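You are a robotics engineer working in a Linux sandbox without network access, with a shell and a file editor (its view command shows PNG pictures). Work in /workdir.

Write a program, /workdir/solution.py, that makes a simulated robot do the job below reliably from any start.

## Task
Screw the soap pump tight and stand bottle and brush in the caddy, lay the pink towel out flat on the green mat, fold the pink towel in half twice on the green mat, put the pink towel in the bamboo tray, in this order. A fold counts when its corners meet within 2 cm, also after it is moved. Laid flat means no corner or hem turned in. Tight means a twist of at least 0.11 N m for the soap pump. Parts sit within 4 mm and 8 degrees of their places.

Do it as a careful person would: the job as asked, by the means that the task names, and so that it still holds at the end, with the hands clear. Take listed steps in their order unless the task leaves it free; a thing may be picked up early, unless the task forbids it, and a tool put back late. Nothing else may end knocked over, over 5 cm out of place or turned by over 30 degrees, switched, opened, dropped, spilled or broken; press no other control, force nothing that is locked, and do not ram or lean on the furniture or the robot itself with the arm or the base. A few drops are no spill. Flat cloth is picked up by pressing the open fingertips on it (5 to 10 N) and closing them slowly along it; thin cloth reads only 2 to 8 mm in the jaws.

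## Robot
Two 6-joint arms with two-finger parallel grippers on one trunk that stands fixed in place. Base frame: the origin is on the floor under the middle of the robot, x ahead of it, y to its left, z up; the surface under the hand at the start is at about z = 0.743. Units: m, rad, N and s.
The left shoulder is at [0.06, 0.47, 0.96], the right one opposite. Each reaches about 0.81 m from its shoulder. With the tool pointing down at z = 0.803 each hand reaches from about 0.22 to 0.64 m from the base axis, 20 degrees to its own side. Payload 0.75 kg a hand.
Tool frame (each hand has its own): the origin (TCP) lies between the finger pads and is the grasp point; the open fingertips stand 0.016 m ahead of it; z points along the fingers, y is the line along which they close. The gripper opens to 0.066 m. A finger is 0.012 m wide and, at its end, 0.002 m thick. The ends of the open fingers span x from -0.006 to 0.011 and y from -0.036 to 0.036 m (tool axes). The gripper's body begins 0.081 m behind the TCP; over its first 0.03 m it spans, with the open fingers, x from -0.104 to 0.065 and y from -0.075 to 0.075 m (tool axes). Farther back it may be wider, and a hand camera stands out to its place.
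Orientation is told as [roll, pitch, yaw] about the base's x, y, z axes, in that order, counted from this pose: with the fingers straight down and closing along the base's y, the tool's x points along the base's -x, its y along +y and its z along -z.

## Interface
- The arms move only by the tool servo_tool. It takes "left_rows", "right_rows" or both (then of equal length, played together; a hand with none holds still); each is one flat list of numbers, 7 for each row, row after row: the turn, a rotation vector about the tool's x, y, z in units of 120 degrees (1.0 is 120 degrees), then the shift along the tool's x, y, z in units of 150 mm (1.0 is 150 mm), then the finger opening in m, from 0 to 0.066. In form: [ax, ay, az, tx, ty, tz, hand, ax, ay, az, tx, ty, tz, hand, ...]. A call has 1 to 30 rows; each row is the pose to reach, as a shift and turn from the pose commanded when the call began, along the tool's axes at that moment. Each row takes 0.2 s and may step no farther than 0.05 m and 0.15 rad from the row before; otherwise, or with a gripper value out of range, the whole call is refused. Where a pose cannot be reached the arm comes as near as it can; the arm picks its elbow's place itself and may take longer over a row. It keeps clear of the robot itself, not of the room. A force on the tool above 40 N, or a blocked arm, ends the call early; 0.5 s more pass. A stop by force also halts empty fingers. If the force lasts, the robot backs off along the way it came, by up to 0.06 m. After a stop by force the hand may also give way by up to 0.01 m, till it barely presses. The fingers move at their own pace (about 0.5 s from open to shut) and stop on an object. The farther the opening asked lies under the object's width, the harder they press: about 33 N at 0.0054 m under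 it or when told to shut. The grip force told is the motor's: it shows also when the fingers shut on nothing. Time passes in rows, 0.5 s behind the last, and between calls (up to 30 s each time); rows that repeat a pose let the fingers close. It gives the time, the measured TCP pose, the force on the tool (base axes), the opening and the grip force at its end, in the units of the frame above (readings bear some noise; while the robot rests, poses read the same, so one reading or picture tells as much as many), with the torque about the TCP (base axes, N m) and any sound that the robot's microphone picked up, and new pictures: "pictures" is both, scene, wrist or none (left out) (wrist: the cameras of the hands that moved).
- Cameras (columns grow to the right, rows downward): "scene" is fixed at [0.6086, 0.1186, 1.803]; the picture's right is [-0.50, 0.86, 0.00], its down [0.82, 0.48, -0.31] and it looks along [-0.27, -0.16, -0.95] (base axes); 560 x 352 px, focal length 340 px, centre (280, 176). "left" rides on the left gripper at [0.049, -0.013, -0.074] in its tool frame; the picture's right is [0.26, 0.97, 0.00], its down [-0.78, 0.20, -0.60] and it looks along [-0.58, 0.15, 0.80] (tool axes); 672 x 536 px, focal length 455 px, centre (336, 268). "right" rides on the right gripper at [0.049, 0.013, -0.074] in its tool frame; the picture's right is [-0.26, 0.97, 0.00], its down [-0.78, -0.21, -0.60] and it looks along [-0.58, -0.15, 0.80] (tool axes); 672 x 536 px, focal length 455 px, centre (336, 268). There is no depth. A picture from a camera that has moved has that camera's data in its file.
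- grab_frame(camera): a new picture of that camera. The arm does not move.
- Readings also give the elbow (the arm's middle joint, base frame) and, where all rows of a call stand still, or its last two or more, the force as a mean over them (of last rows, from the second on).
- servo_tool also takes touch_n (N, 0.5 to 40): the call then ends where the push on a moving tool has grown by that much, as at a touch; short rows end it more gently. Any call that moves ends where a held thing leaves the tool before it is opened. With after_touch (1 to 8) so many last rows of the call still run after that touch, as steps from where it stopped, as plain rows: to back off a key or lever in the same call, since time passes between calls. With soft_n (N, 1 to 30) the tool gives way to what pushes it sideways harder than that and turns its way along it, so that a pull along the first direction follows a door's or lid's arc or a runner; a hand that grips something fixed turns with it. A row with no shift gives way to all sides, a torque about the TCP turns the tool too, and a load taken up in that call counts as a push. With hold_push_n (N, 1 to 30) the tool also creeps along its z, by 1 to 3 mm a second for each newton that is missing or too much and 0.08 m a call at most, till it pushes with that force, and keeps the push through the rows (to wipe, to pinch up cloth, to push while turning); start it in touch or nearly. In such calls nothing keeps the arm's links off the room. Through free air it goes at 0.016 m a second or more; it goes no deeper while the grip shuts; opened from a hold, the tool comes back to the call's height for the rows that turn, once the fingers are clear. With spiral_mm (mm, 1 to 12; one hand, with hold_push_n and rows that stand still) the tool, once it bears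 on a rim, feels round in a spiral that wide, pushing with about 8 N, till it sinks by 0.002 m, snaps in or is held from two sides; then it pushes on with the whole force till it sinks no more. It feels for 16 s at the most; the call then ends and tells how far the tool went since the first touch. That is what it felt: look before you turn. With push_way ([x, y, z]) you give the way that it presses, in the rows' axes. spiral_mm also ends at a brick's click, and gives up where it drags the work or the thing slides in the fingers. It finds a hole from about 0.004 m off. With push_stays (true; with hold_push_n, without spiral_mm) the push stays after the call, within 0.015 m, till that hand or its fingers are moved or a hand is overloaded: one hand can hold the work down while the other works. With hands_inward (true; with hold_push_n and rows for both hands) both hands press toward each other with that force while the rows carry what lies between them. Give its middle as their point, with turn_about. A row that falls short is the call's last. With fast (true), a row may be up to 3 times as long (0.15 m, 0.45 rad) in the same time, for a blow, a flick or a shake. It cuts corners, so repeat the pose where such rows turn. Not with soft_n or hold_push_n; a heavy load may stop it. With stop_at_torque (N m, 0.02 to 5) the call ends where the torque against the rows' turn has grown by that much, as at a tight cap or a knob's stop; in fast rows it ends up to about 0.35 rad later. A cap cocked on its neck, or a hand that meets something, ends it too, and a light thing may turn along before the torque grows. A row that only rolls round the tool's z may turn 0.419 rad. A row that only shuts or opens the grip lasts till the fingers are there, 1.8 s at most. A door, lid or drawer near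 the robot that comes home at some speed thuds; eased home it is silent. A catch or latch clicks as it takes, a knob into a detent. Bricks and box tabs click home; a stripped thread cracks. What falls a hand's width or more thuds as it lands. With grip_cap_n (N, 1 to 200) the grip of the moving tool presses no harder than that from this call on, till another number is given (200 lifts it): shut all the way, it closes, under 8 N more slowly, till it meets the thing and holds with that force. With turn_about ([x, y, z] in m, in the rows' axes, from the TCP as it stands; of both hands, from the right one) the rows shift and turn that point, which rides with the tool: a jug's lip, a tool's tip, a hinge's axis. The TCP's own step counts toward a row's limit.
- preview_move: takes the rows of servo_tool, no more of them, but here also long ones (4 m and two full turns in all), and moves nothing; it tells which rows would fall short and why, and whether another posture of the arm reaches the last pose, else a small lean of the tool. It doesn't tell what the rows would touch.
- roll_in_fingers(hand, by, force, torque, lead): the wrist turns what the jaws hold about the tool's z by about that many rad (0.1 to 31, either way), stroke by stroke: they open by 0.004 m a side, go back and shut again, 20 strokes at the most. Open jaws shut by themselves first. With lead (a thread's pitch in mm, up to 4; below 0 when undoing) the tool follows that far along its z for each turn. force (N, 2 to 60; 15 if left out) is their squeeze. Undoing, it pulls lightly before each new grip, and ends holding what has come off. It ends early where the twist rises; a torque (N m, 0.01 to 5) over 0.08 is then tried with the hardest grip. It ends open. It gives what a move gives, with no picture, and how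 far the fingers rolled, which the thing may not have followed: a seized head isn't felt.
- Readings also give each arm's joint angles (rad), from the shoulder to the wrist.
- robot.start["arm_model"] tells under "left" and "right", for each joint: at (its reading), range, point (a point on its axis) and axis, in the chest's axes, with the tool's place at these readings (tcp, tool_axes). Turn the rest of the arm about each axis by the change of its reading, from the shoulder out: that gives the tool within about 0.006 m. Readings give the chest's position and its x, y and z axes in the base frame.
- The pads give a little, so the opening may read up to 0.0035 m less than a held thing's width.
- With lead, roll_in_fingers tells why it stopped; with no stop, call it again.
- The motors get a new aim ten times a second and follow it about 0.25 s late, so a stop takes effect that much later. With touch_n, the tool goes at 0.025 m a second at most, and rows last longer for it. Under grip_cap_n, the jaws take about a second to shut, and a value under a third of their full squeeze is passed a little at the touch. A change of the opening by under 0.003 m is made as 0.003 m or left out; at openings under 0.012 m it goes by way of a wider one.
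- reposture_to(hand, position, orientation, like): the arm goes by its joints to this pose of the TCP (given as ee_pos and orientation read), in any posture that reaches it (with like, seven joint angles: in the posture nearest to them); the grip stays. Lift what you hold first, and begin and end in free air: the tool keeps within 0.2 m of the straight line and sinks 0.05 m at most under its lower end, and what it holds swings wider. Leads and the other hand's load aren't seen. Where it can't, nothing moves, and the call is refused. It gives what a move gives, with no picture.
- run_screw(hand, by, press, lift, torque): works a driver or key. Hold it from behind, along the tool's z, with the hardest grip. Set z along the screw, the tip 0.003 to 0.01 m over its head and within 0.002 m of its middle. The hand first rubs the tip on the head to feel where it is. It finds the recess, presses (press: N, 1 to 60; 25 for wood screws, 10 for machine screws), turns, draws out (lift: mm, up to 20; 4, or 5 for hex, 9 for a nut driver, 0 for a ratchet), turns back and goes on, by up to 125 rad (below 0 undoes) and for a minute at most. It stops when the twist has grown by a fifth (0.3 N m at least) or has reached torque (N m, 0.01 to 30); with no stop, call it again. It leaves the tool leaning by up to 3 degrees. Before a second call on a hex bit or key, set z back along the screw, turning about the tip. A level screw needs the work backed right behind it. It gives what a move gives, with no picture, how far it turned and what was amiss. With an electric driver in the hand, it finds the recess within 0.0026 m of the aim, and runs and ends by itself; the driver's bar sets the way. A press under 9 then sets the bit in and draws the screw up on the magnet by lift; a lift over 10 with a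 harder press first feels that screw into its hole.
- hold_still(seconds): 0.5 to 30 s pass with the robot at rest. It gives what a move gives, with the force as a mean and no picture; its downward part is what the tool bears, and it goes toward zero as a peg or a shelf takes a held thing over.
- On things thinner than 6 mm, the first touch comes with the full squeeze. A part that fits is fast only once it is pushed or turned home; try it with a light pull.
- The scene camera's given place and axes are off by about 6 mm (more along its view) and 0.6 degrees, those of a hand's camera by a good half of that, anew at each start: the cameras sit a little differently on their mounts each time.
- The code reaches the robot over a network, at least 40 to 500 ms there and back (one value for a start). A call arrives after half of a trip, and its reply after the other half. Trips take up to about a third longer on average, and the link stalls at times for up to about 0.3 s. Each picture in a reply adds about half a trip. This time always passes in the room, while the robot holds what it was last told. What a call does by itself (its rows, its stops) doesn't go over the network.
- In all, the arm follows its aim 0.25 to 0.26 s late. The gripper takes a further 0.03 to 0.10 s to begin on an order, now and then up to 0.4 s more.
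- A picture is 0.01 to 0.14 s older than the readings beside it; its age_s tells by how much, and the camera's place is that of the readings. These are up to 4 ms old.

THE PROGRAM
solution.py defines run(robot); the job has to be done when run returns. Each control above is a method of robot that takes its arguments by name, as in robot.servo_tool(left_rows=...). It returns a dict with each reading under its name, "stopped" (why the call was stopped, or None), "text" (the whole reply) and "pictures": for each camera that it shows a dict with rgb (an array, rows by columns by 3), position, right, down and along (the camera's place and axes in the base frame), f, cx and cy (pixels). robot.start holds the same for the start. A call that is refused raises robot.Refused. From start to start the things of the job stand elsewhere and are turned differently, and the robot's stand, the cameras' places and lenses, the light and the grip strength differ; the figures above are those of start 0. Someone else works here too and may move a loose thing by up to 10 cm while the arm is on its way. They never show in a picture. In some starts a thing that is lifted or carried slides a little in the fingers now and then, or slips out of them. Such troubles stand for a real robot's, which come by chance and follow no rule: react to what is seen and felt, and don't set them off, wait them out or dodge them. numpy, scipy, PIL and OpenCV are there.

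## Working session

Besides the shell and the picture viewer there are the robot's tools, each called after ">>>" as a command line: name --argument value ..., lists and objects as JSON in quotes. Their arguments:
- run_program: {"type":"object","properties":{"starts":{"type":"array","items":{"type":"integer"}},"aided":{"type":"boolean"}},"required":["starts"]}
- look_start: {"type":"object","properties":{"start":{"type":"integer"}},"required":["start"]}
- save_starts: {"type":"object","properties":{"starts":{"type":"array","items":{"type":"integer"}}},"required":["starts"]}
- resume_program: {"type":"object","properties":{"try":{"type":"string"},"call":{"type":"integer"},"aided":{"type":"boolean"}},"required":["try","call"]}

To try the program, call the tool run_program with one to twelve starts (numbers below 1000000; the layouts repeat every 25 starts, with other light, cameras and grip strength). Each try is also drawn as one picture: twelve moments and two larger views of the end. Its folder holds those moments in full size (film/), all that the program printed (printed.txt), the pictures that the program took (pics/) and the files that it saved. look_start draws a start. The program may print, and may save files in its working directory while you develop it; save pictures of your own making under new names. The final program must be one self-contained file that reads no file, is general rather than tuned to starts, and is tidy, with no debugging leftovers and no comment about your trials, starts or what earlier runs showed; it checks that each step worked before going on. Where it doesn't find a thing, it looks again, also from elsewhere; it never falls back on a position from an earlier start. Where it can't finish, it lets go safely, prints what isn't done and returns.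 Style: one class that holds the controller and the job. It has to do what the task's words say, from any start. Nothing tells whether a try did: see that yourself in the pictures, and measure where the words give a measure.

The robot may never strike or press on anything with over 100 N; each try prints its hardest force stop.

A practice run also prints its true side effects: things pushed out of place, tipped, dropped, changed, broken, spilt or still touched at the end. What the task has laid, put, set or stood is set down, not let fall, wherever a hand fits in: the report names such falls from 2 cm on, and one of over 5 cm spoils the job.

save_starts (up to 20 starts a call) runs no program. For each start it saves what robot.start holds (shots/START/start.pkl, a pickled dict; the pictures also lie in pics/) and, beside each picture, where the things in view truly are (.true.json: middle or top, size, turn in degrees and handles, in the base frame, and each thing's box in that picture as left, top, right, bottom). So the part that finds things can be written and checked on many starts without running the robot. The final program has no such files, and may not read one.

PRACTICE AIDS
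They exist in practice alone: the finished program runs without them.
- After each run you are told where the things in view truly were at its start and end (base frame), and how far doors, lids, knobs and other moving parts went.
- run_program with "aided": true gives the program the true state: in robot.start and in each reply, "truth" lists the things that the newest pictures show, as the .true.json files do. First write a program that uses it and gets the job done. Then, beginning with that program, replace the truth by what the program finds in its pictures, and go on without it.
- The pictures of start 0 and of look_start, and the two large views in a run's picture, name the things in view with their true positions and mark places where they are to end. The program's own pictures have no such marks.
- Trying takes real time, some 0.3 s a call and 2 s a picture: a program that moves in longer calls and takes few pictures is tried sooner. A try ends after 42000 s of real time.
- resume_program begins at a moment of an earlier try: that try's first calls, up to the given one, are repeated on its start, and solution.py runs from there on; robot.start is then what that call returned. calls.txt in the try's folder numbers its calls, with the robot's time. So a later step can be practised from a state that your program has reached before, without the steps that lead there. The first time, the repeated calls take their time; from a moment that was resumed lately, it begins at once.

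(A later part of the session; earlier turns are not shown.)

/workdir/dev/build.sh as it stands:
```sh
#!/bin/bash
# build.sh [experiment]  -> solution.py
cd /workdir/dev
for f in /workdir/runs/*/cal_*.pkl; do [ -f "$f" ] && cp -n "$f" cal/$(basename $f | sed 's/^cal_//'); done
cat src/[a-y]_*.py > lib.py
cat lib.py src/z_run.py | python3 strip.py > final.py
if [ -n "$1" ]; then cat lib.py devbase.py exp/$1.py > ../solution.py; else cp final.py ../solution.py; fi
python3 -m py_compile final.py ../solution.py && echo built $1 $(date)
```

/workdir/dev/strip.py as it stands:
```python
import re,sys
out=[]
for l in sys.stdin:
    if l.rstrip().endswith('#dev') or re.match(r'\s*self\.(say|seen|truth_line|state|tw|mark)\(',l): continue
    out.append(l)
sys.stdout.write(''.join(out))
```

```bash
cd /workdir/dev && ./build.sh && wc -l /workdir/solution.py; ls /workdir/runs | tail -15
```

```text
built Fri Jan 1 21:55:24 UTC 2027
2115 /workdir/solution.py
037_start803
037_start804
037_start805
038_start760
038_start805
038_start900
038_start901
038_start902
038_start903
038_start904
038_start906
038_start907
038_start908
038_start909
038_start919
```

```bash
cd /workdir/dev && cat exp/all4.py; cat /tmp/g1.py; cat /tmp/y1.py; cat pk.py
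```

```text
class P(Dev):
    count=0
    def choose(self):
        k=self.variant*5+self.count*7+self.count//4; self.count+=1
        r=np.random.default_rng(self.variant*100+self.count).integers(0,2,4)
        self.o=SimpleNamespace(depth=[.031,.039][r[0]],high=[.004,.016][r[1]],drag=[0,.012][r[2]],firm=[.4,1.][r[3]])
    def twist(self):
        self.say('tw width',mm(self.width('left')),self.reading['left_ft_torque'],self.reading['left_gripper_force']); return super().twist()
    def transfer(self,sheet,corner,ground,floor,frame):
        self.choose(); o=self.o; self.say('OPT',[int(ground>MAT_Z),o.depth,o.high,o.drag,o.firm])
        signs=np.sign((sheet.middle-corner)@sheet.axes); inward=unit(sheet.axes[:,:2]@signs[:2])
        middles=at_height(corner,ground)+np.outer([.02,o.depth],inward)
        axes=self.pinch_axes('right',middles[1],heading(inward)+np.pi/2,margin=.008)
        grip=SimpleNamespace(middles=middles+.005*abs(axes[2,0])*UP,axes=axes,span=OPEN,lift=.025*(UP+.3*inward),firm=o.firm)
        self.say('inward',[heading(inward),heading(frame@[-1,1,0])]); self.mark('before'); self.come_over({'right':grip})
        if not self.pinch({'right':grip}): raise RuntimeError('not picked')
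        v=self.look('right'); beyond=pink_mask(v)[:int(project(self.arm['right'].camera,FINGERTIP)[1])]
        self.say('gripview',v.n,beyond.sum())
        if beyond.sum()>20000: raise RuntimeError('the lowest layer stayed')
        here,swing=at_height(grip.middles[-1],ground),about_z(wrap(heading(frame@[-1,1,0])-heading(inward)))
        pull,drop=unit(at_height(here-sheet.middle,0)),.135+norm((here-sheet.middle)[:2])
        pitched=turn(.45*np.cross(pull,UP))@grip.axes
        self.carry_cloth({'right':[here-.04*pull+.14*UP,here-.06*pull+(drop+.04)*UP]},{'right':[pitched]*2},.025)
        self.mark('hanging'); self.say('hangview',self.look('right').n)
        if ground==MAT_Z:
            try: self.say('leftview',self.watch('left',self.fingertip("right")-.1*UP,.36,1.35,-1.3).n); self.park('left')
            except RuntimeError as e: self.say('noleft',e)
        middle=floor+frame@[-.01,.003,0]; off=lambda p:swing@at_height(p-sheet.middle,0)
        end=middle+off(grip.middles[-1])+(grip.middles[-1][2]-ground)*UP; short=o.drag*swing@pull
        path=[at_height(end-short,floor[2]+h)-b*swing@pull for b,h in((drop,drop+.04),(drop-.005,drop-.005),(.1,.105),(.03,.035))]
        self.carry_cloth({'right':path+[end-short+(o.high+.002)*UP,end+(o.high+.002)*UP]},{'right':[swing@pitched]*3+[swing@grip.axes]*3},.025)
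        self.mark('over'); self.slide_fingers({'right':[end+o.high*UP]*5},.058); self.rise('right')
        return middle+off(corner)
    def views_of(self,corner,floor,frame):
        view,ways=self.inspect({'right':corner})['right'],np.array([frame[:,0],-frame[:,1]]); self.mark('moved'); self.report('TRAY')
        top,outer=stack_corner(view,corner-.005*ways.sum(0),ways); ns=[view.n]
        spot=at_height(outer,floor[2]+.008)
        for b in (1.0,1.6,2.3):
            for d,sl in ((.22,1.0),(.18,.95)):
                p,a=self.viewpoint('right',spot,d,sl,b) if self.sees(spot,d,sl,b) else (None,None)
                if p is not None: break
            if p is None: continue
            if len(ns)==1: self.travel('right',p,a,OPEN)
            else: self.swing('right',p,a)
            ns.append(self.look('right').n)
        self.say('VIEWS',[ns,mm(floor).tolist(),heading(frame[:,0]),mm(top).tolist(),mm(outer).tolist(),float(mm(norm(outer-top))),float(mm(corner_spread(view,top,outer,ways))),float(creased_share(view,top,ways))])
        self.rise('right'); return outer
    def sees(self,c,d,sl,b):
        cam=self.arm['right'].camera; ahead,axes=tool_axes(b,sl)[:,2],tool_axes(b,sl-.62); axes=turn(turn_between(axes@cam.axes[:,2],ahead))@axes
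        return self.within_reach('right',c-d*ahead-axes@cam.position,axes)
    def stow(self,corner):
        ground=MAT_Z
        for k in range(4):
            sheet=self.survey(4); floor,frame=self.find_tray() if k==0 else (floor,frame)
            if sheet.area>.31*TOWEL.prod(): raise RuntimeError('layers')
            corner=self.views_of(self.transfer(sheet,corner,ground,floor,frame),floor,frame); ground=floor[2]
            C=np.array(self.truths['pink towel']['own_corners'])
            if norm(C[:,None,:2]-C[:,:2]).max()>.024: break
        self.steps_done=3; raise RuntimeError('again')
def run(robot):
    j=P(robot); j.cap=7500
    try:
        j.calibrate()
        if j.variant in (760,805):
            try: j.fill_caddy(); j.say('FILLED')
            except RuntimeError as e: j.say('FAILED',e); j.stand_down()
        j.steps_done=3
        j.persist(j.drop_towel,j.put_towel_away,attempts=20)
    except TimeUp: j.say('TIMEUP')
    except RuntimeError as e: j.say('GAVEUP',e)
import re,glob,sys,ast,numpy as np
f=lambda a:str(np.int32(np.round(a)).tolist()).replace(' ','')
def marks(r):
    out=[]
    for l in open(r+'/log.txt'):
        m=re.match(r'\[ *([\d.]+)\] (\S+) ?(.*)',l)
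        if not m: continue
        if m[2].startswith('@'):
            C,T,W=ast.literal_eval(m[3]); out.append((m[2][1:],float(m[1]),np.array(C),{h:np.array(t) for h,t in T.items()},W))
        else: out.append((m[2],float(m[1]),m[3]))
    return out
if __name__=='__main__':
  for r in sorted(glob.glob('/workdir/runs/%s_*'%sys.argv[1])):
    M=marks(r); order=None
    for i,m in enumerate(M):
        if m[0]=='order': order=ast.literal_eval(m[2])
        if m[0]=='shift' and m[2].startswith('2'):
            chk=[x for x in M[:i] if x[0]=='check'][-1]; seq=[]
            for x in M[i:]:
                if x[0] in('shut','lifted','over','pinned','opened','check'): seq.append(x)
                if x[0]=='check': break
            if len(seq)<6: continue
            sh=ast.literal_eval(m[2][m[2].index('{'):]); print(r[-3:],m[2][2:m[2].index('{')])
            for h,t,b in (('left',2,3),('right',1,0)):
                C0=chk[2][order]; s=''
                for x in seq:
                    C=x[2][order]
                    s+=' %s T%s B%s'%(x[0][:3],f(np.r_[(C[t]-C0[t])[:2],C[t,2]-743]),f(np.r_[(C[b]-C0[b])[:2],C[b,2]-743])) if x[0] in('shut','over','opened','check') else ''
                print('   ',h[0],'want',f(sh[h]),'z0',f(C0[[t,b],2]-743),'w',seq[1][4][h],s)
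import sys; sys.path.insert(0,'/tmp')
from g1 import *
S=np.sqrt(.5)
for r in sorted(glob.glob('/workdir/runs/%s_*'%sys.argv[1])):
    M=marks(r); order=None
    for i,m in enumerate(M):
        if m[0]=='order': order=ast.literal_eval(m[2])
        if m[0]=='before':
            seq={}
            for x in M[i:]:
                if x[0] in('before','shut','lifted','hanging','over','moved') and x[0] not in seq: seq[x[0]]=x
                if x[0] in('moved','RETRY'): break
            if 'moved' not in seq: continue
            R0=np.array([[-S,-S,0],[S,-S,0],[0,0,1]]); R1=np.array([[S,-S,0],[S,S,0],[0,0,1]])
            g=lambda k,R,ref:(seq[k][2][order]-seq[ref][3]['right'])@R.T
            B,Sh,O,E=g('before',R0,'shut'),g('shut',R0,'shut'),g('over',R1,'over'),g('moved',R1,'over')
            mx=lambda C:np.linalg.norm(C[:,None,:2]-C[:,:2],axis=2).max()
            p=lambda C:' '.join('%3.0f,%3.0f,%2.0f'%tuple(c) for c in C)
            print(r[-3:],'%2.0f->%2.0f w%.1f'%(mx(B),mx(E),seq['hanging'][4]['right']),'|',p(B),'|',p(Sh),'|',p(O),'|',p(E))
import sys,pickle,cv2,numpy as np
sys.path.insert(0,'/workdir/dev')
from lib import *
def load(run):
    vs=pickle.load(open(f'/workdir/runs/{run}/views.pkl','rb')); out=[]
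    for d in vs:
        v=SimpleNamespace(**d); v.rgb=cv2.imread(f'/workdir/runs/{run}/v/%03d_%s.png'%(v.n,v.name))[...,::-1].copy(); out.append(v)
    return out
def tile(ims,cols,scale=1.0,out='/workdir/dev/m1.png'):
    h=max(i.shape[0] for i in ims); w=max(i.shape[1] for i in ims); rows=-(-len(ims)//cols)
    M=np.zeros((rows*h,cols*w,3),np.uint8)
    for k,i in enumerate(ims): M[k//cols*h:k//cols*h+i.shape[0],k%cols*w:k%cols*w+i.shape[1]]=i
    cv2.imwrite(out,cv2.resize(M,None,fx=scale,fy=scale,interpolation=cv2.INTER_AREA)[...,::-1])
def mm(v): return np.round(np.asarray(v)*1000,1)
```

```bash
cd /workdir/dev && cat src/p_towel.py
```

```text
    # ------------------------------------------------------------ holding cloth

    def fingertip(self, hand):
        position, axes = self.goal(hand)
        return position + axes @ FINGERTIP

    def spin(self, hand):
        """How far the hand is rolled against the plane of its arm."""
        arm = self.arm[hand]
        return -arm.goal[5] * arm.links.sense[5] - arm.goal[3] * arm.links.sense[3] * np.cos(arm.goal[4])

    def unleaned(self, hand):
        """The tool's axes as they are turned now, but with the fingers straight down."""
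        axes = self.goal(hand)[1]
        return turn(turn_between(axes[:, 2], -UP)) @ axes

    def reaching(self, hand, tip, axes):
        """These tool axes, swung outward just enough for the fingertips to reach a point."""
        hinge = level(self.outward(hand, tip) - np.pi / 2)
        for lean in np.radians(np.arange(0, 120, 3)):
            leaned = turn(lean * hinge) @ axes
            if self.within_reach(hand, tip - leaned @ FINGERTIP, leaned):
                return leaned
        raise RuntimeError(f"the {hand} hand cannot reach {np.round(tip, 3)}")

    def pinch_axes(self, hand, tip, closing, freedom=0.0, roll=0.0, margin=0.016):
        """A tool that closes about along a heading; roll lowers the finger that lies toward that heading."""
        out = self.outward(hand, tip)
        options = sorted(((lean, off, flip) for lean in np.radians(np.arange(-20, 53, 4)) for flip in (0, np.pi)
                          for off in np.linspace(-freedom, freedom, 7 if freedom else 1)),
                         key=lambda option: abs(option[0]) + 0.7 * abs(option[1]) + 0.1 * option[2])
        for margin, roll in ((margin, roll), (margin / 2, roll), (0.003, roll), (0.003, roll / 2), (0.0, 0.0)):
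            for lean, off, flip in options:
                yaw = out + wrap(closing + off - np.pi / 2 - out, np.pi)
                axes = turn(roll * level(closing + off + np.pi / 2)) @ tool_axes(yaw + flip, lean, yaw)
                if abs(wrap(yaw + flip - out)) < 2.2 and all(
                        self.has_room(tip + 0.012 * UP + shift * level(closing) - axes @ FINGERTIP, axes, 0.0, None, margin, hand)
                        for shift in (-0.012, 0.012)):
                    return axes
        raise RuntimeError(f"the {hand} hand cannot reach {np.round(tip, 3)}")

    def trace(self, tips, axes=None, step=0.03, **options):
        """Leads the fingertips of one or both hands through lists of points, in step with each other."""
        legs = {hand: [] for hand in tips}
        for hand, points in tips.items():
            joints = self.arm[hand].goal
            for point, frame in zip(points, axes[hand] if axes else [self.unleaned(hand)] * len(points)):
                frame = self.reaching(hand, point, frame)
                leg = np.array([joints] + self.line(hand, point - frame @ FINGERTIP, frame, step / 3, joints))
                legs[hand].append(leg)
                joints = leg[-1]
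        counts = [round(max(max(1, (len(leg) - 1) * max(1 / 3, np.abs(np.diff(leg, axis=0)).max() / 0.28)) for leg in both))
                  for both in zip(*legs.values())]
        return self.follow({hand: [row for leg, count in zip(legs[hand], counts) for row in resampled(leg, count)]
                            for hand in tips}, **options)

    def carry_cloth(self, tips, axes=None, step=0.04):
        stopped = self.trace(tips, axes, step)
        if not all(self.holds_cloth(hand) for hand in tips):
            raise RuntimeError("the towel slipped from the fingers")
        if stopped:
            raise RuntimeError("the towel could not be moved")

    def come_over(self, grips):
        """Brings open hands through free air to above their grips."""
        paths = {}
        for hand, grip in grips.items():
            top = at_height(grip.middles[0], SAFE_Z)
            frame = self.reaching(hand, top, grip.axes)
            paths[hand] = self.arc(hand, self.posture(hand, top - frame @ FINGERTIP, frame))
        self.follow(paths, dict.fromkeys(grips, OPEN))
        for hand in grips:
            if not self.arm[hand].sure:
                self.resync(hand)

    def rise(self, *hands):
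        self.trace({hand: [at_height(self.fingertip(hand), max(SAFE_Z, self.fingertip(hand)[2]))] for hand in hands},
                   {hand: [self.goal(hand)[1]] for hand in hands}, 0.045)

    def turn_down(self, tips):
        """Brings hands that may hold the towel to points, the fingers down, by the shortest way of the joints."""
        ends = {}
        for hand, tip in tips.items():
            axes = self.reaching(hand, tip, self.unleaned(hand))
            ends[hand] = self.posture(hand, tip - axes @ FINGERTIP, axes)
        count = max(len(self.arc(hand, end)) for hand, end in ends.items())
        return self.follow({hand: resampled(np.array([self.arm[hand].goal, end]), count) for hand, end in ends.items()})

    def slide_fingers(self, middles, opening, **options):
        """Moves the fingers steadily to an opening while their middle goes through points, one for each row."""
        paths, openings = {}, {}
        for hand, points in middles.items():
            arm, axes = self.arm[hand], self.reaching(hand, points[-1], self.goal(hand)[1])
            paths[hand] = [self.line(hand, point - axes @ FINGERTIP, axes)[-1] for point in [*points, points[-1], points[-1]]]
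            openings[hand] = np.r_[np.linspace(arm.opening, opening, len(points) + 1)[1:], opening, opening]
        return self.follow(paths, openings, free=False, **options)

    def press(self, tips, axes, firm):
        """Lowers the fingertips toward points until they press on something.

        Returns how much higher they have to aim to keep a share of that pressure."""
        give = {hand: PRESS * np.clip((norm((tip - self.arm[hand].links.shoulder)[:2]) / 0.52) ** 2, 0.65, 1.2)
                for hand, tip in tips.items()}
        rise = {hand: -give[hand] for hand in tips}
        for _ in range(4):
            stopped = self.trace({hand: [tip + rise[hand] * UP] for hand, tip in tips.items()},
                                 {hand: [frame] for hand, frame in axes.items()}, 0.008, free=False)
            if stopped:
                return {hand: self.fingertip(hand)[2] - tip[2] - firm * give[hand] for hand, tip in tips.items()}
            errors = {hand: self.pose(hand)[0][2] - self.goal(hand)[0][2] - give[hand] for hand in tips}
            self.say("press", mm(list(errors.values())), "rise", mm(list(rise.values())), [mm(self.pose(hand)[0] - self.goal(hand)[0]).tolist() for hand in tips])
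            rise = {hand: rise[hand] + errors[hand] for hand in tips}
            if all(errors[hand] > -0.35 * give[hand] for hand in tips):
                break
        return {hand: rise[hand] + (1 - firm) * give[hand] for hand in tips}

    def shut(self, hands, rows):
        """Closes the fingers steadily while the arms stand still."""
        tracks = {hand: np.c_[np.tile(self.arm[hand].command, (rows + 3, 1)),
                              np.r_[np.linspace(self.arm[hand].opening, 0, rows + 1), 0, 0]] for hand in hands}
        for hand in hands:
            self.arm[hand].opening = 0.0
        self.play(tracks, grip_cap_n=200)

    def pinch(self, grips):
        """Presses the open fingertips on the cloth, closes them along it, and lifts them a little."""
        axes = {hand: grip.axes for hand, grip in grips.items()}
        span = max(grip.span for grip in grips.values())
        self.trace({hand: grip.middles[0] + np.outer([0.04, 0.015], UP) for hand, grip in grips.items()},
                   {hand: [axes[hand]] * 2 for hand in grips}, openings=dict.fromkeys(grips, span))
        rise = self.press({hand: grip.middles[0] for hand, grip in grips.items()}, axes, max(grip.firm for grip in grips.values()))
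        sweeps = any(len(grip.middles) > 2 for grip in grips.values())
        stopped = self.slide_fingers({hand: grip.middles[1:] + rise[hand] * UP for hand, grip in grips.items()},
                                     0.0 if sweeps else span, grip_cap_n=200)
        if stopped or not sweeps:
            self.shut(grips, 3 if sweeps else 9)
        self.say("drift", [mm(placed(self.pose(h), FINGERTIP) - g.middles[-1]).tolist() for h, g in grips.items()]); self.mark("shut")
        self.trace({hand: [self.fingertip(hand) + grip.lift] for hand, grip in grips.items()},
                   {hand: [axes[hand]] for hand in grips}, 0.015, free=False)
        for hand in grips:
            if not self.arm[hand].sure:
                self.resync(hand)
        self.say("width", [float(mm(self.width(hand))) for hand in grips]); self.mark("lifted")
        return all(self.holds_cloth(hand) for hand in grips)

    def top_grip(self, hand, point, closing, freedom, layers):
        """A grip in which both fingers gather the cloth between them."""
        axes = self.pinch_axes(hand, at_height(point, MAT_Z), closing, freedom)
        point = at_height(point, MAT_Z + layers * LAYER + 0.005 * abs(axes[2, 0]))
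        return SimpleNamespace(middles=np.array([point, point]), axes=axes, span=0.054, lift=0.03 * UP, firm=1.0)

    def edge_grip(self, hand, edge, outward, span=0.058, roll=0.06, layer=1, freedom=0.0):
        """A grip in which one finger rests on a layer of the cloth while the other sweeps its edge up against it."""
        edge, height = at_height(edge, MAT_Z), layer * LAYER - 0.0005
        axes = self.pinch_axes(hand, edge - 0.035 * outward, heading(outward), freedom, roll)
        across = axes[:, 1] * np.sign(axes[:, 1] @ outward)
        inner = at_height(edge + 0.009 * unit(at_height(across, 0)) - span * across, MAT_Z + 0.005 * abs(axes[2, 0]))
        middles = [inner + opening / 2 * across + max(height, -opening * across[2]) * UP for opening in np.linspace(span, 0, 11)]
        return SimpleNamespace(middles=np.array(middles), axes=axes, span=span, lift=0.03 * (UP - outward), firm=1.0)

    def holds_cloth(self, hand):
        return 0.0001 < self.width(hand) < 0.03

    def lay_down(self, ends, way, drop, axes=None):
        """Lifts the held cloth, which hangs down by a drop, and lays it down behind the hands as they go one way to their ends."""
        axes = axes or {hand: self.unleaned(hand) for hand in ends}
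        starts = {hand: at_height(end - (drop + 0.055) * way, MAT_Z + drop + 0.02) for hand, end in ends.items()}
        self.carry_cloth({hand: [at_height(self.fingertip(hand), start[2] + 0.03), start + 0.035 * UP, start]
                          for hand, start in starts.items()}, {hand: [self.unleaned(hand), axes[hand], axes[hand]] for hand in ends})
        self.tw()
        self.carry_cloth({hand: [starts[hand] + 0.07 * way - 0.04 * UP, end - 0.03 * way + 0.02 * UP, end]
                          for hand, end in ends.items()}, {hand: [axes[hand]] * 3 for hand in ends}, 0.025)
        self.tw()

    def release_cloth(self, ways, opening, stroke=0.0):
        """Opens the hands so that the finger on one side moves away and the other follows by a stroke, and lifts them."""
        across = {hand: at_height(self.goal(hand)[1][:, 1], 0) for hand in ways}
        shifts = np.linspace(0, opening / 2 + stroke, 6)[1:, None]
        self.slide_fingers({hand: self.fingertip(hand) + shifts * np.sign(across[hand] @ way) * across[hand]
                            for hand, way in ways.items()}, opening)
        self.rise(*ways)

    def viewpoint(self, hand, target, distance, slant, bearing=None):
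        """The tool's pose from which its camera looks at a target, as steeply as the arm allows."""
        camera = self.arm[hand].camera
        bearing = self.outward(hand, target) if bearing is None else bearing
        for slant in np.arange(slant, 1.7, 0.05):
            ahead, axes = tool_axes(bearing, slant)[:, 2], tool_axes(bearing, slant - 0.62)
            axes = turn(turn_between(axes @ camera.axes[:, 2], ahead)) @ axes
            position = target - distance * ahead - axes @ camera.position
            if self.within_reach(hand, position, axes):
                return position, axes
        raise RuntimeError(f"the {hand} hand cannot look at {np.round(target, 3)}")

    def watch(self, hand, target, distance, slant=0.4, bearing=None):
        self.travel(hand, *self.viewpoint(hand, target, distance, slant, bearing), OPEN)
        return self.look(hand)

    def inspect(self, spots):
        """For each hand, a picture of its spot from straight above."""
        self.follow({hand: self.arc(hand, self.posture(hand, *self.viewpoint(hand, at_height(spot, MAT_Z), 0.3, 0.0, 0.0)))
                     for hand, spot in spots.items()}, dict.fromkeys(spots, OPEN))
        return {hand: self.look(hand) for hand in spots}

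    def on_mat(self, x, y, z=0.0):
        return at_height(self.mat, MAT_Z) + about_z(self.mat[2]) @ [x, y, z]

    def survey(self, layers=1):
        """The towel as the scene camera shows it with the arms out of the way."""
        self.park(*HANDS)
        sheet = sheet_of(cloth_map([self.look("scene")], MAT_Z + LAYER * (layers + 1) / 4)[0])
        self.say("sheet", mm(sheet.middle), mm(sheet.size), "area %.3f" % (sheet.area / TOWEL.prod()), np.round([corner_angle(sheet, c) for c in sheet.corners], 2), [has_open_edge(sheet, s) for s in (-1, 1)], lies_flat(sheet)); self.tw()
        return sheet

    # ------------------------------------------------------------ spreading the towel

    def grab_heap(self, sheet):
        """Takes a heap by the tip that sticks out most, a folded towel by its open corner. Returns the hand that holds it."""
        middle, folded = sheet.points.mean(0), sheet.area > 0.85 * sheet.size.prod()
        hand = "left" if middle[1] > 0.05 else "right"
        for attempt in range(4):
            cloth = cloth_map([self.watch(hand, middle, 0.42)], MAT_Z + 0.008)[0]
            if attempt == 0 and folded:
                tip, inward = cloth_tip(cloth, level(np.radians(-45 if middle[1] < self.mat[1] - 0.28 else -135)))
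                place = tip + 0.042 * inward, heading(inward) + np.pi / 2, 0.6, min(TOWEL.prod() / sheet.area, 4)
            elif attempt == 0:
                points = GRID[cloth]
                far = points[np.argmax(norm(points - points.mean(0)))]
                tip, inward = cloth_tip(cloth, unit(far - points.mean(0)), far)
                place = tip + 0.028 * inward, heading(inward) + np.pi / 2, 0.6, 1
            else:
                depth = cv2.distanceTransform(cloth.astype(np.uint8), cv2.DIST_L2, 5) * CELL
                points = GRID[depth > min(0.01 + 0.015 * attempt + 0.035 * folded, 0.8 * depth.max())]
                point = points[np.argmin(norm(points - [0.4, 0.2 * SIDE[hand], 0]))]
                place = point, self.outward(hand, point) + np.pi / 2, 0.4, min(TOWEL.prod() / sheet.area, 4)
            self.say("heap", attempt, mm(place[0]))
            try:
                grip = self.top_grip(hand, *place)
            except RuntimeError:
< truncated lines 241-293 >
...RuntimeError("the towel's corners were not found")

    def lay_out(self, side, span, height, drop, axes=None):
        """Lays the towel on the mat by the corners of a long edge, which ends on the near (-1) or far (1) side."""
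        ahead = np.clip(0.4 - self.mat[0], -0.02, 0.02) + side * (drop - TOWEL[0] / 2)
        self.lay_down({hand: self.on_mat(ahead, SIDE[hand] * span / 2 - 0.019, height) for hand in HANDS},
                      side * level(self.mat[2]), drop, axes)
        self.release_cloth({hand: np.array([side, 0.5 * SIDE[hand], 0]) for hand in HANDS}, 0.04, 0.02)
        self.laid_by = side

    def shake_out(self, sheet):
        """Finds opposite corners, lays the towel down by them, and changes one for a corner of a long edge."""
        span, middle = self.take_diagonal(sheet), self.mat[1] - 0.03
        self.lay_down({hand: np.array([0.51, middle + SIDE[hand] * span / 2, MAT_Z + 0.02]) for hand in HANDS}, level(0), 0.25)
        hand, tip = top_flap(self.look("scene"), middle)
        self.release_cloth({hand: level(SIDE[hand] * np.pi / 2)}, 0.05)
        for _ in range(3):
            view = self.watch(hand, at_height(tip, MAT_Z), 0.33)
            tip, inward = cloth_tip(cloth_map([view], MAT_Z + 0.005)[0], level(SIDE[hand] * np.radians(160)), tip)
            self.say("flap", hand, mm(tip), inward)
            if self.pinch({hand: self.edge_grip(hand, tip + 0.006 * inward, -inward, 0.054, freedom=0.6)}):
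                return self.lay_out(-1, 0.39, 0.016, 0.278)
        raise RuntimeError("the towel's corner could not be picked up")

    def lift_edge(self, sheet, side):
        """Takes the near (-1) or far (1) long edge by its two corners. Returns the way along it."""
        along = unit(sheet.corners[side, 1] - sheet.corners[side, -1])
        outward = side * np.cross(along, UP)
        grips = {hand: self.edge_grip(hand, sheet.corners[side, SIDE[hand]] - SIDE[hand] * INSET * along, outward)
                 for hand in HANDS}
        self.come_over(grips)
        if not self.pinch(grips):
            self.trace({hand: [grip.middles[-1] + 0.008 * UP] for hand, grip in grips.items()})
            self.release_cloth(dict.fromkeys(HANDS, outward), 0.04, 0.03)
            raise RuntimeError("the towel's corners could not be picked up")
        self.tw()
        return along

    def lay_again(self, sheet, side):
        """Lifts the towel by the two free corners of a long edge, so that whatever is turned in falls open."""
        along = self.lift_edge(sheet, side)
        span = min(norm(self.fingertip("left") - self.fingertip("right")) + 0.02, TOWEL[1] + 0.008 - 2 * INSET)
        swing = about_z(self.mat[2] + np.pi / 2 - heading(along))
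        self.lay_out(side, span, 0.012, 0.255, {hand: swing @ self.unleaned(hand) for hand in HANDS})

    def spread_towel(self):
        """Returns the towel once it lies flat on the mat."""
        side, lifts_left = 1, 0
        for _ in range(10):
            sheet = self.survey()
            if lies_flat(sheet) and np.all(np.abs(sheet.points - self.on_mat(0, 0))[:, :2] < MAT_HALF + 0.004):
                return sheet
            sides = [one for one in (side, -side) if has_open_edge(sheet, one)]
            if sides and lifts_left:
                self.lay_again(sheet, sides[0])
                side, lifts_left = -sides[0], lifts_left - 1
            else:
                self.shake_out(sheet)
                side, lifts_left = 1, 4
        raise RuntimeError("the towel does not come to lie flat")

    def drop_towel(self):
        """After a step has failed: lowers what the hands still hold onto the mat, and lets go."""
        holding = [hand for hand in HANDS if self.arm[hand].opening == 0]
        for hand in HANDS:
            if hand not in holding:
                self.set_fingers(hand, OPEN)
                self.rise(hand)
                self.park(hand)
        if holding:
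            spots = {hand: self.on_mat(0, SIDE[hand] * (0.03 + 0.05 * len(holding))) for hand in holding}
            self.rise(*holding)
            self.turn_down({hand: spot + 0.3 * UP for hand, spot in spots.items()})
            self.trace({hand: [spot + 0.05 * UP] for hand, spot in spots.items()})
            self.release_cloth({hand: SIDE[hand] * level(np.pi / 2) for hand in holding}, OPEN)

    # ------------------------------------------------------------ folding the towel

    def inspect_fold(self, bases, ways, layers):
        """Looks down on the corners of a fold, whose lowest layer is expected at these places.

        Returns for each the corner of all layers together, the top layer's gap to it both ways, and their spread."""
        corners = {}
        for hand, view in self.inspect(bases).items():
            base = at_height(bases[hand], MAT_Z + 0.75 * layers * LAYER)
            top, outer = stack_corner(view, base - 0.005 * ways[hand].sum(0), ways[hand])
            seen, known = ways[hand] @ (outer - top), ways[hand] @ (base - top)
            gap = np.where(seen > layers * LAYER / 2, seen, np.minimum(known, seen))
            self.say("gap", hand, view.n, [mm(v).tolist() for v in (top, outer, base, seen, known, norm(gap))]); self.mark("check")
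            corners[hand] = SimpleNamespace(outer=outer, gap=gap, spread=corner_spread(view, top, outer, ways[hand]))
        return corners

    def fold_long(self, sheet):
        """Carries the far corners over onto the near ones, which are drawn along a little. Returns their places.

        The upper layer ends a little short on the left, since the second fold lays it on the inside."""
        first = self.lift_edge(sheet, 1)
        along = unit(sheet.corners[-1, 1] - sheet.corners[-1, -1])
        across, paths = np.cross(along, UP), {}
        middle = (sheet.corners[-1, 1] + sheet.corners[-1, -1]) / 2 + (0.011 if self.laid_by > 0 else 0.002) * across
        for hand in HANDS:
            start = self.fingertip(hand)
            end = middle + (SIDE[hand] * (0.2145 - INSET) - 0.0055) * along + (0.0395 + 0.0015 * SIDE[hand]) * across
            paths[hand] = [at_height(start + share * (end - start), MAT_Z + height)
                           for share, height in ((0.3, 0.085), (0.55, 0.095), (0.8, 0.06), (0.95, 0.028), (1, 0.018))]
        swing = about_z(heading(along) - heading(first))
        self.carry_cloth(paths, {hand: [swing @ self.unleaned(hand)] * 5 for hand in HANDS}, 0.02)
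        self.release_cloth(dict.fromkeys(HANDS, -across), 0.05)
        corners = self.inspect_fold({hand: middle + SIDE[hand] * TOWEL[1] / 2 * along for hand in HANDS},
                                    {hand: np.array([-across, SIDE[hand] * along]) for hand in HANDS}, 2)
        if any(abs(corner.gap[0]) > 0.015 or norm(corner.gap) > 0.021 for corner in corners.values()):
            raise RuntimeError("the corners of the first fold do not meet")
        return {hand: corner.outer for hand, corner in corners.items()}

    def fold_across(self, corners):
        """Carries the left end of the doubled towel over onto its right end. Returns the place of its four corners."""
        along = unit(corners["left"] - corners["right"])
        across = np.cross(along, UP)
        grips = {"left": self.edge_grip("left", corners["left"] + 0.055 * across - 0.002 * along, along, roll=0.17, layer=2)}
        self.park("right")
        self.come_over(grips)
        if not self.pinch(grips):
            raise RuntimeError("the towel could not be picked up")
        axes = self.unleaned("left")
        apex = np.array([self.fingertip("left")[0], 0.235, MAT_Z + 0.22])
        self.carry_cloth({"left": [at_height(self.fingertip("left"), MAT_Z + 0.14), apex, apex - 0.06 * along - 0.02 * UP]},
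                         {"left": [axes] * 3}, 0.025)
        base = sheet_of(cloth_map([self.look("scene")], MAT_Z + LAYER)[0] & (GRID[..., 1] < 0.06))
        ways, axes = -base.axes.T[[1, 0]], about_z(heading(base.axes[:, 1]) - heading(along)) @ axes
        corner = base.corners[-1, -1] + 0.003 * ways.sum(0)
        self.say("base", mm(corner), mm(base.size)); self.mark("apex")
        end = at_height(corner - np.array([0.0445, 0.057]) @ ways, MAT_Z + 0.028)
        self.carry_cloth({"left": [end - 0.03 * ways[0] + 0.025 * UP, end, end]}, {"left": [axes] * 3}, 0.02)
        self.follow({"left": [self.arm["left"].goal]})
        self.release_cloth({"left": ways[0]}, self.width("left") + 0.03, 0.027)
        self.park("left")
        corner = self.inspect_fold({"right": corner}, {"right": ways}, 4)["right"]
        apart = max(norm(corner.gap), corner.spread)
        if apart > CORNERS_MEET:
            raise RuntimeError(f"the corners of the folded towel lie {1000 * apart:.0f} mm apart")
        return corner.outer

    # ------------------------------------------------------------ putting the towel away

    def find_tray(self):
        """The middle of the tray's floor, and its axes with x pointing away from the robot."""
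        if not (self.notice(self.look("scene"), TRAY)
                or self.notice(self.watch("right", self.on_mat(0, -0.39), 0.45, 0.1, 0.0), TRAY)):
            raise RuntimeError("the bamboo tray was not found")
        origin, frame = self.things[TRAY.name]
        return origin + 0.006 * UP, about_z(wrap(heading(frame[:, 0]), np.pi))

    def take_stack(self, sheet, corner):
        """Sets the fingers on the mat on both sides of the four corners, slides them up to the hems, and gathers them."""
        inward = unit(sheet.axes[:, 0] + sheet.axes[:, 1])
        middles = at_height(corner, MAT_Z) + np.outer([0.02, 0.037], inward)
        axes = self.pinch_axes("right", middles[1], heading(inward) + np.pi / 2, margin=0.008)
        grip = SimpleNamespace(middles=middles + 0.005 * abs(axes[2, 0]) * UP, axes=axes, span=OPEN,
                               lift=0.025 * (UP + 0.3 * inward), firm=0.4)
        self.say("corner", mm(corner), mm(grip.middles[-1]), axes[:, 2]); self.mark("before")
        self.come_over({"right": grip})
        if not self.pinch({"right": grip}):
            raise RuntimeError("the folded towel could not be picked up")
        beyond_fingers = pink_mask(self.look("right"))[:int(project(self.arm["right"].camera, FINGERTIP)[1])]
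        self.say("beyond", beyond_fingers.sum())
        if beyond_fingers.sum() > 20000:
            raise RuntimeError("the lowest layer of the towel stayed on the mat")
        return grip

    def stow(self, corner):
        """Lifts the folded towel by its four corners and lays it in the tray, the open end away from the robot."""
        sheet = self.survey(4)
        if sheet.area > 0.31 * TOWEL.prod():
            raise RuntimeError("the towel's layers do not lie on each other")
        floor, frame = self.find_tray()
        grip = self.take_stack(sheet, corner)
        here, swing = at_height(grip.middles[-1], MAT_Z), frame @ about_z(np.pi / 2) @ sheet.axes.T
        pull, drop = unit(here - sheet.middle), 0.135 + norm(here - sheet.middle)
        pitched = turn(0.45 * np.cross(pull, UP)) @ grip.axes
        self.carry_cloth({"right": [here - 0.04 * pull + 0.14 * UP, here - 0.06 * pull + (drop + 0.04) * UP]},
                         {"right": [pitched] * 2}, 0.025)
        self.mark("hanging")
        middle = floor + frame @ [-0.01, 0.003, 0]
        end = middle + swing @ (grip.middles[-1] - sheet.middle)
        path = [at_height(end, floor[2] + height) - back * swing @ pull
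                for back, height in ((drop, drop + 0.04), (drop - 0.005, drop - 0.005), (0.1, 0.105), (0.03, 0.035))]
        self.carry_cloth({"right": path + [end + 0.006 * UP]}, {"right": [swing @ pitched] * 3 + [swing @ grip.axes] * 2}, 0.025)
        self.mark("over")
        self.slide_fingers({"right": [end + 0.004 * UP] * 5}, 0.058)
        self.rise("right")
        self.check_stowed(middle + swing @ (corner - sheet.middle), floor, frame)

    def check_stowed(self, corner, floor, frame):
        """Makes sure that the corners still meet and that all of the towel lies within the tray's rim."""
        view, ways = self.inspect({"right": corner})["right"], np.array([frame[:, 0], -frame[:, 1]])
        top, outer = stack_corner(view, corner - 0.005 * ways.sum(0), ways)
        self.say("gap tray", view.n, [mm(v).tolist() for v in (top, outer, corner, ways @ (outer - top), norm(outer - top))]); self.mark("moved")
        self.say("creases", creased_share(view, top, ways))
        apart = max(norm(outer - top), corner_spread(view, top, outer, ways))
        if apart > CORNERS_MEET:
            raise RuntimeError(f"the corners of the towel in the tray lie {1000 * apart:.0f} mm apart")
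        if creased_share(view, top, ways) > 0.045:
            raise RuntimeError("a layer of the folded towel has turned over")
        sheet = self.survey(4)
        if self.notice(self.look("scene"), TRAY, track=True):
            floor, frame = self.things[TRAY.name]
        reach = np.percentile(np.abs((sheet.points - floor) @ frame)[:, :2], 99.5, axis=0)
        self.say("reach", mm(reach))
        if np.any(sheet.size > TOWEL[::-1] / 2 + 0.035) or np.any(reach > TRAY_HALF + 0.008):
            raise RuntimeError("the towel does not lie folded within the tray")

    def put_towel_away(self):
        self.steps_done = 3
        sheet = self.spread_towel()
        self.steps_done = 4
        self.note_flat()  #dev
        corner = self.fold_across(self.fold_long(sheet))
        self.steps_done = 5
        self.stow(corner)
        self.steps_done = 6

    # ------------------------------------------------------------ the whole job

    def persist(self, recover, step, *arguments, attempts=4):
        """Does a step. Where it fails, gets the hands free and begins the step anew."""
        for attempt in range(1, attempts + 1):
            self.retrying = attempt > 1
            try:
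                return step(*arguments)
            except Exception as failure:
                self.trouble(failure)  #dev
                print(f"Attempt {attempt} to {STEPS[self.steps_done]} failed: {failure}.")
                try:
                    recover()
                except Exception:
                    self.stand_down()
        raise RuntimeError(f"{attempts} attempts have failed")

    def stand_down(self):
        """Opens both hands, and takes them up and out of the way."""
        self.cargo = None
        for hand in HANDS:
            with suppress(Exception):
                self.set_fingers(hand, OPEN)
                self.rise(hand)
                self.park(hand)

    def work(self):
        try:
            self.persist(self.stand_down, self.calibrate, attempts=2)
            self.fill_caddy()
            self.persist(self.drop_towel, self.put_towel_away, attempts=10)
            print("The job is done.")
        except Exception as failure:
            self.stand_down()
            print(f"Stopped: {failure}. Not done: {'; '.join(STEPS[self.steps_done:])}.")
```

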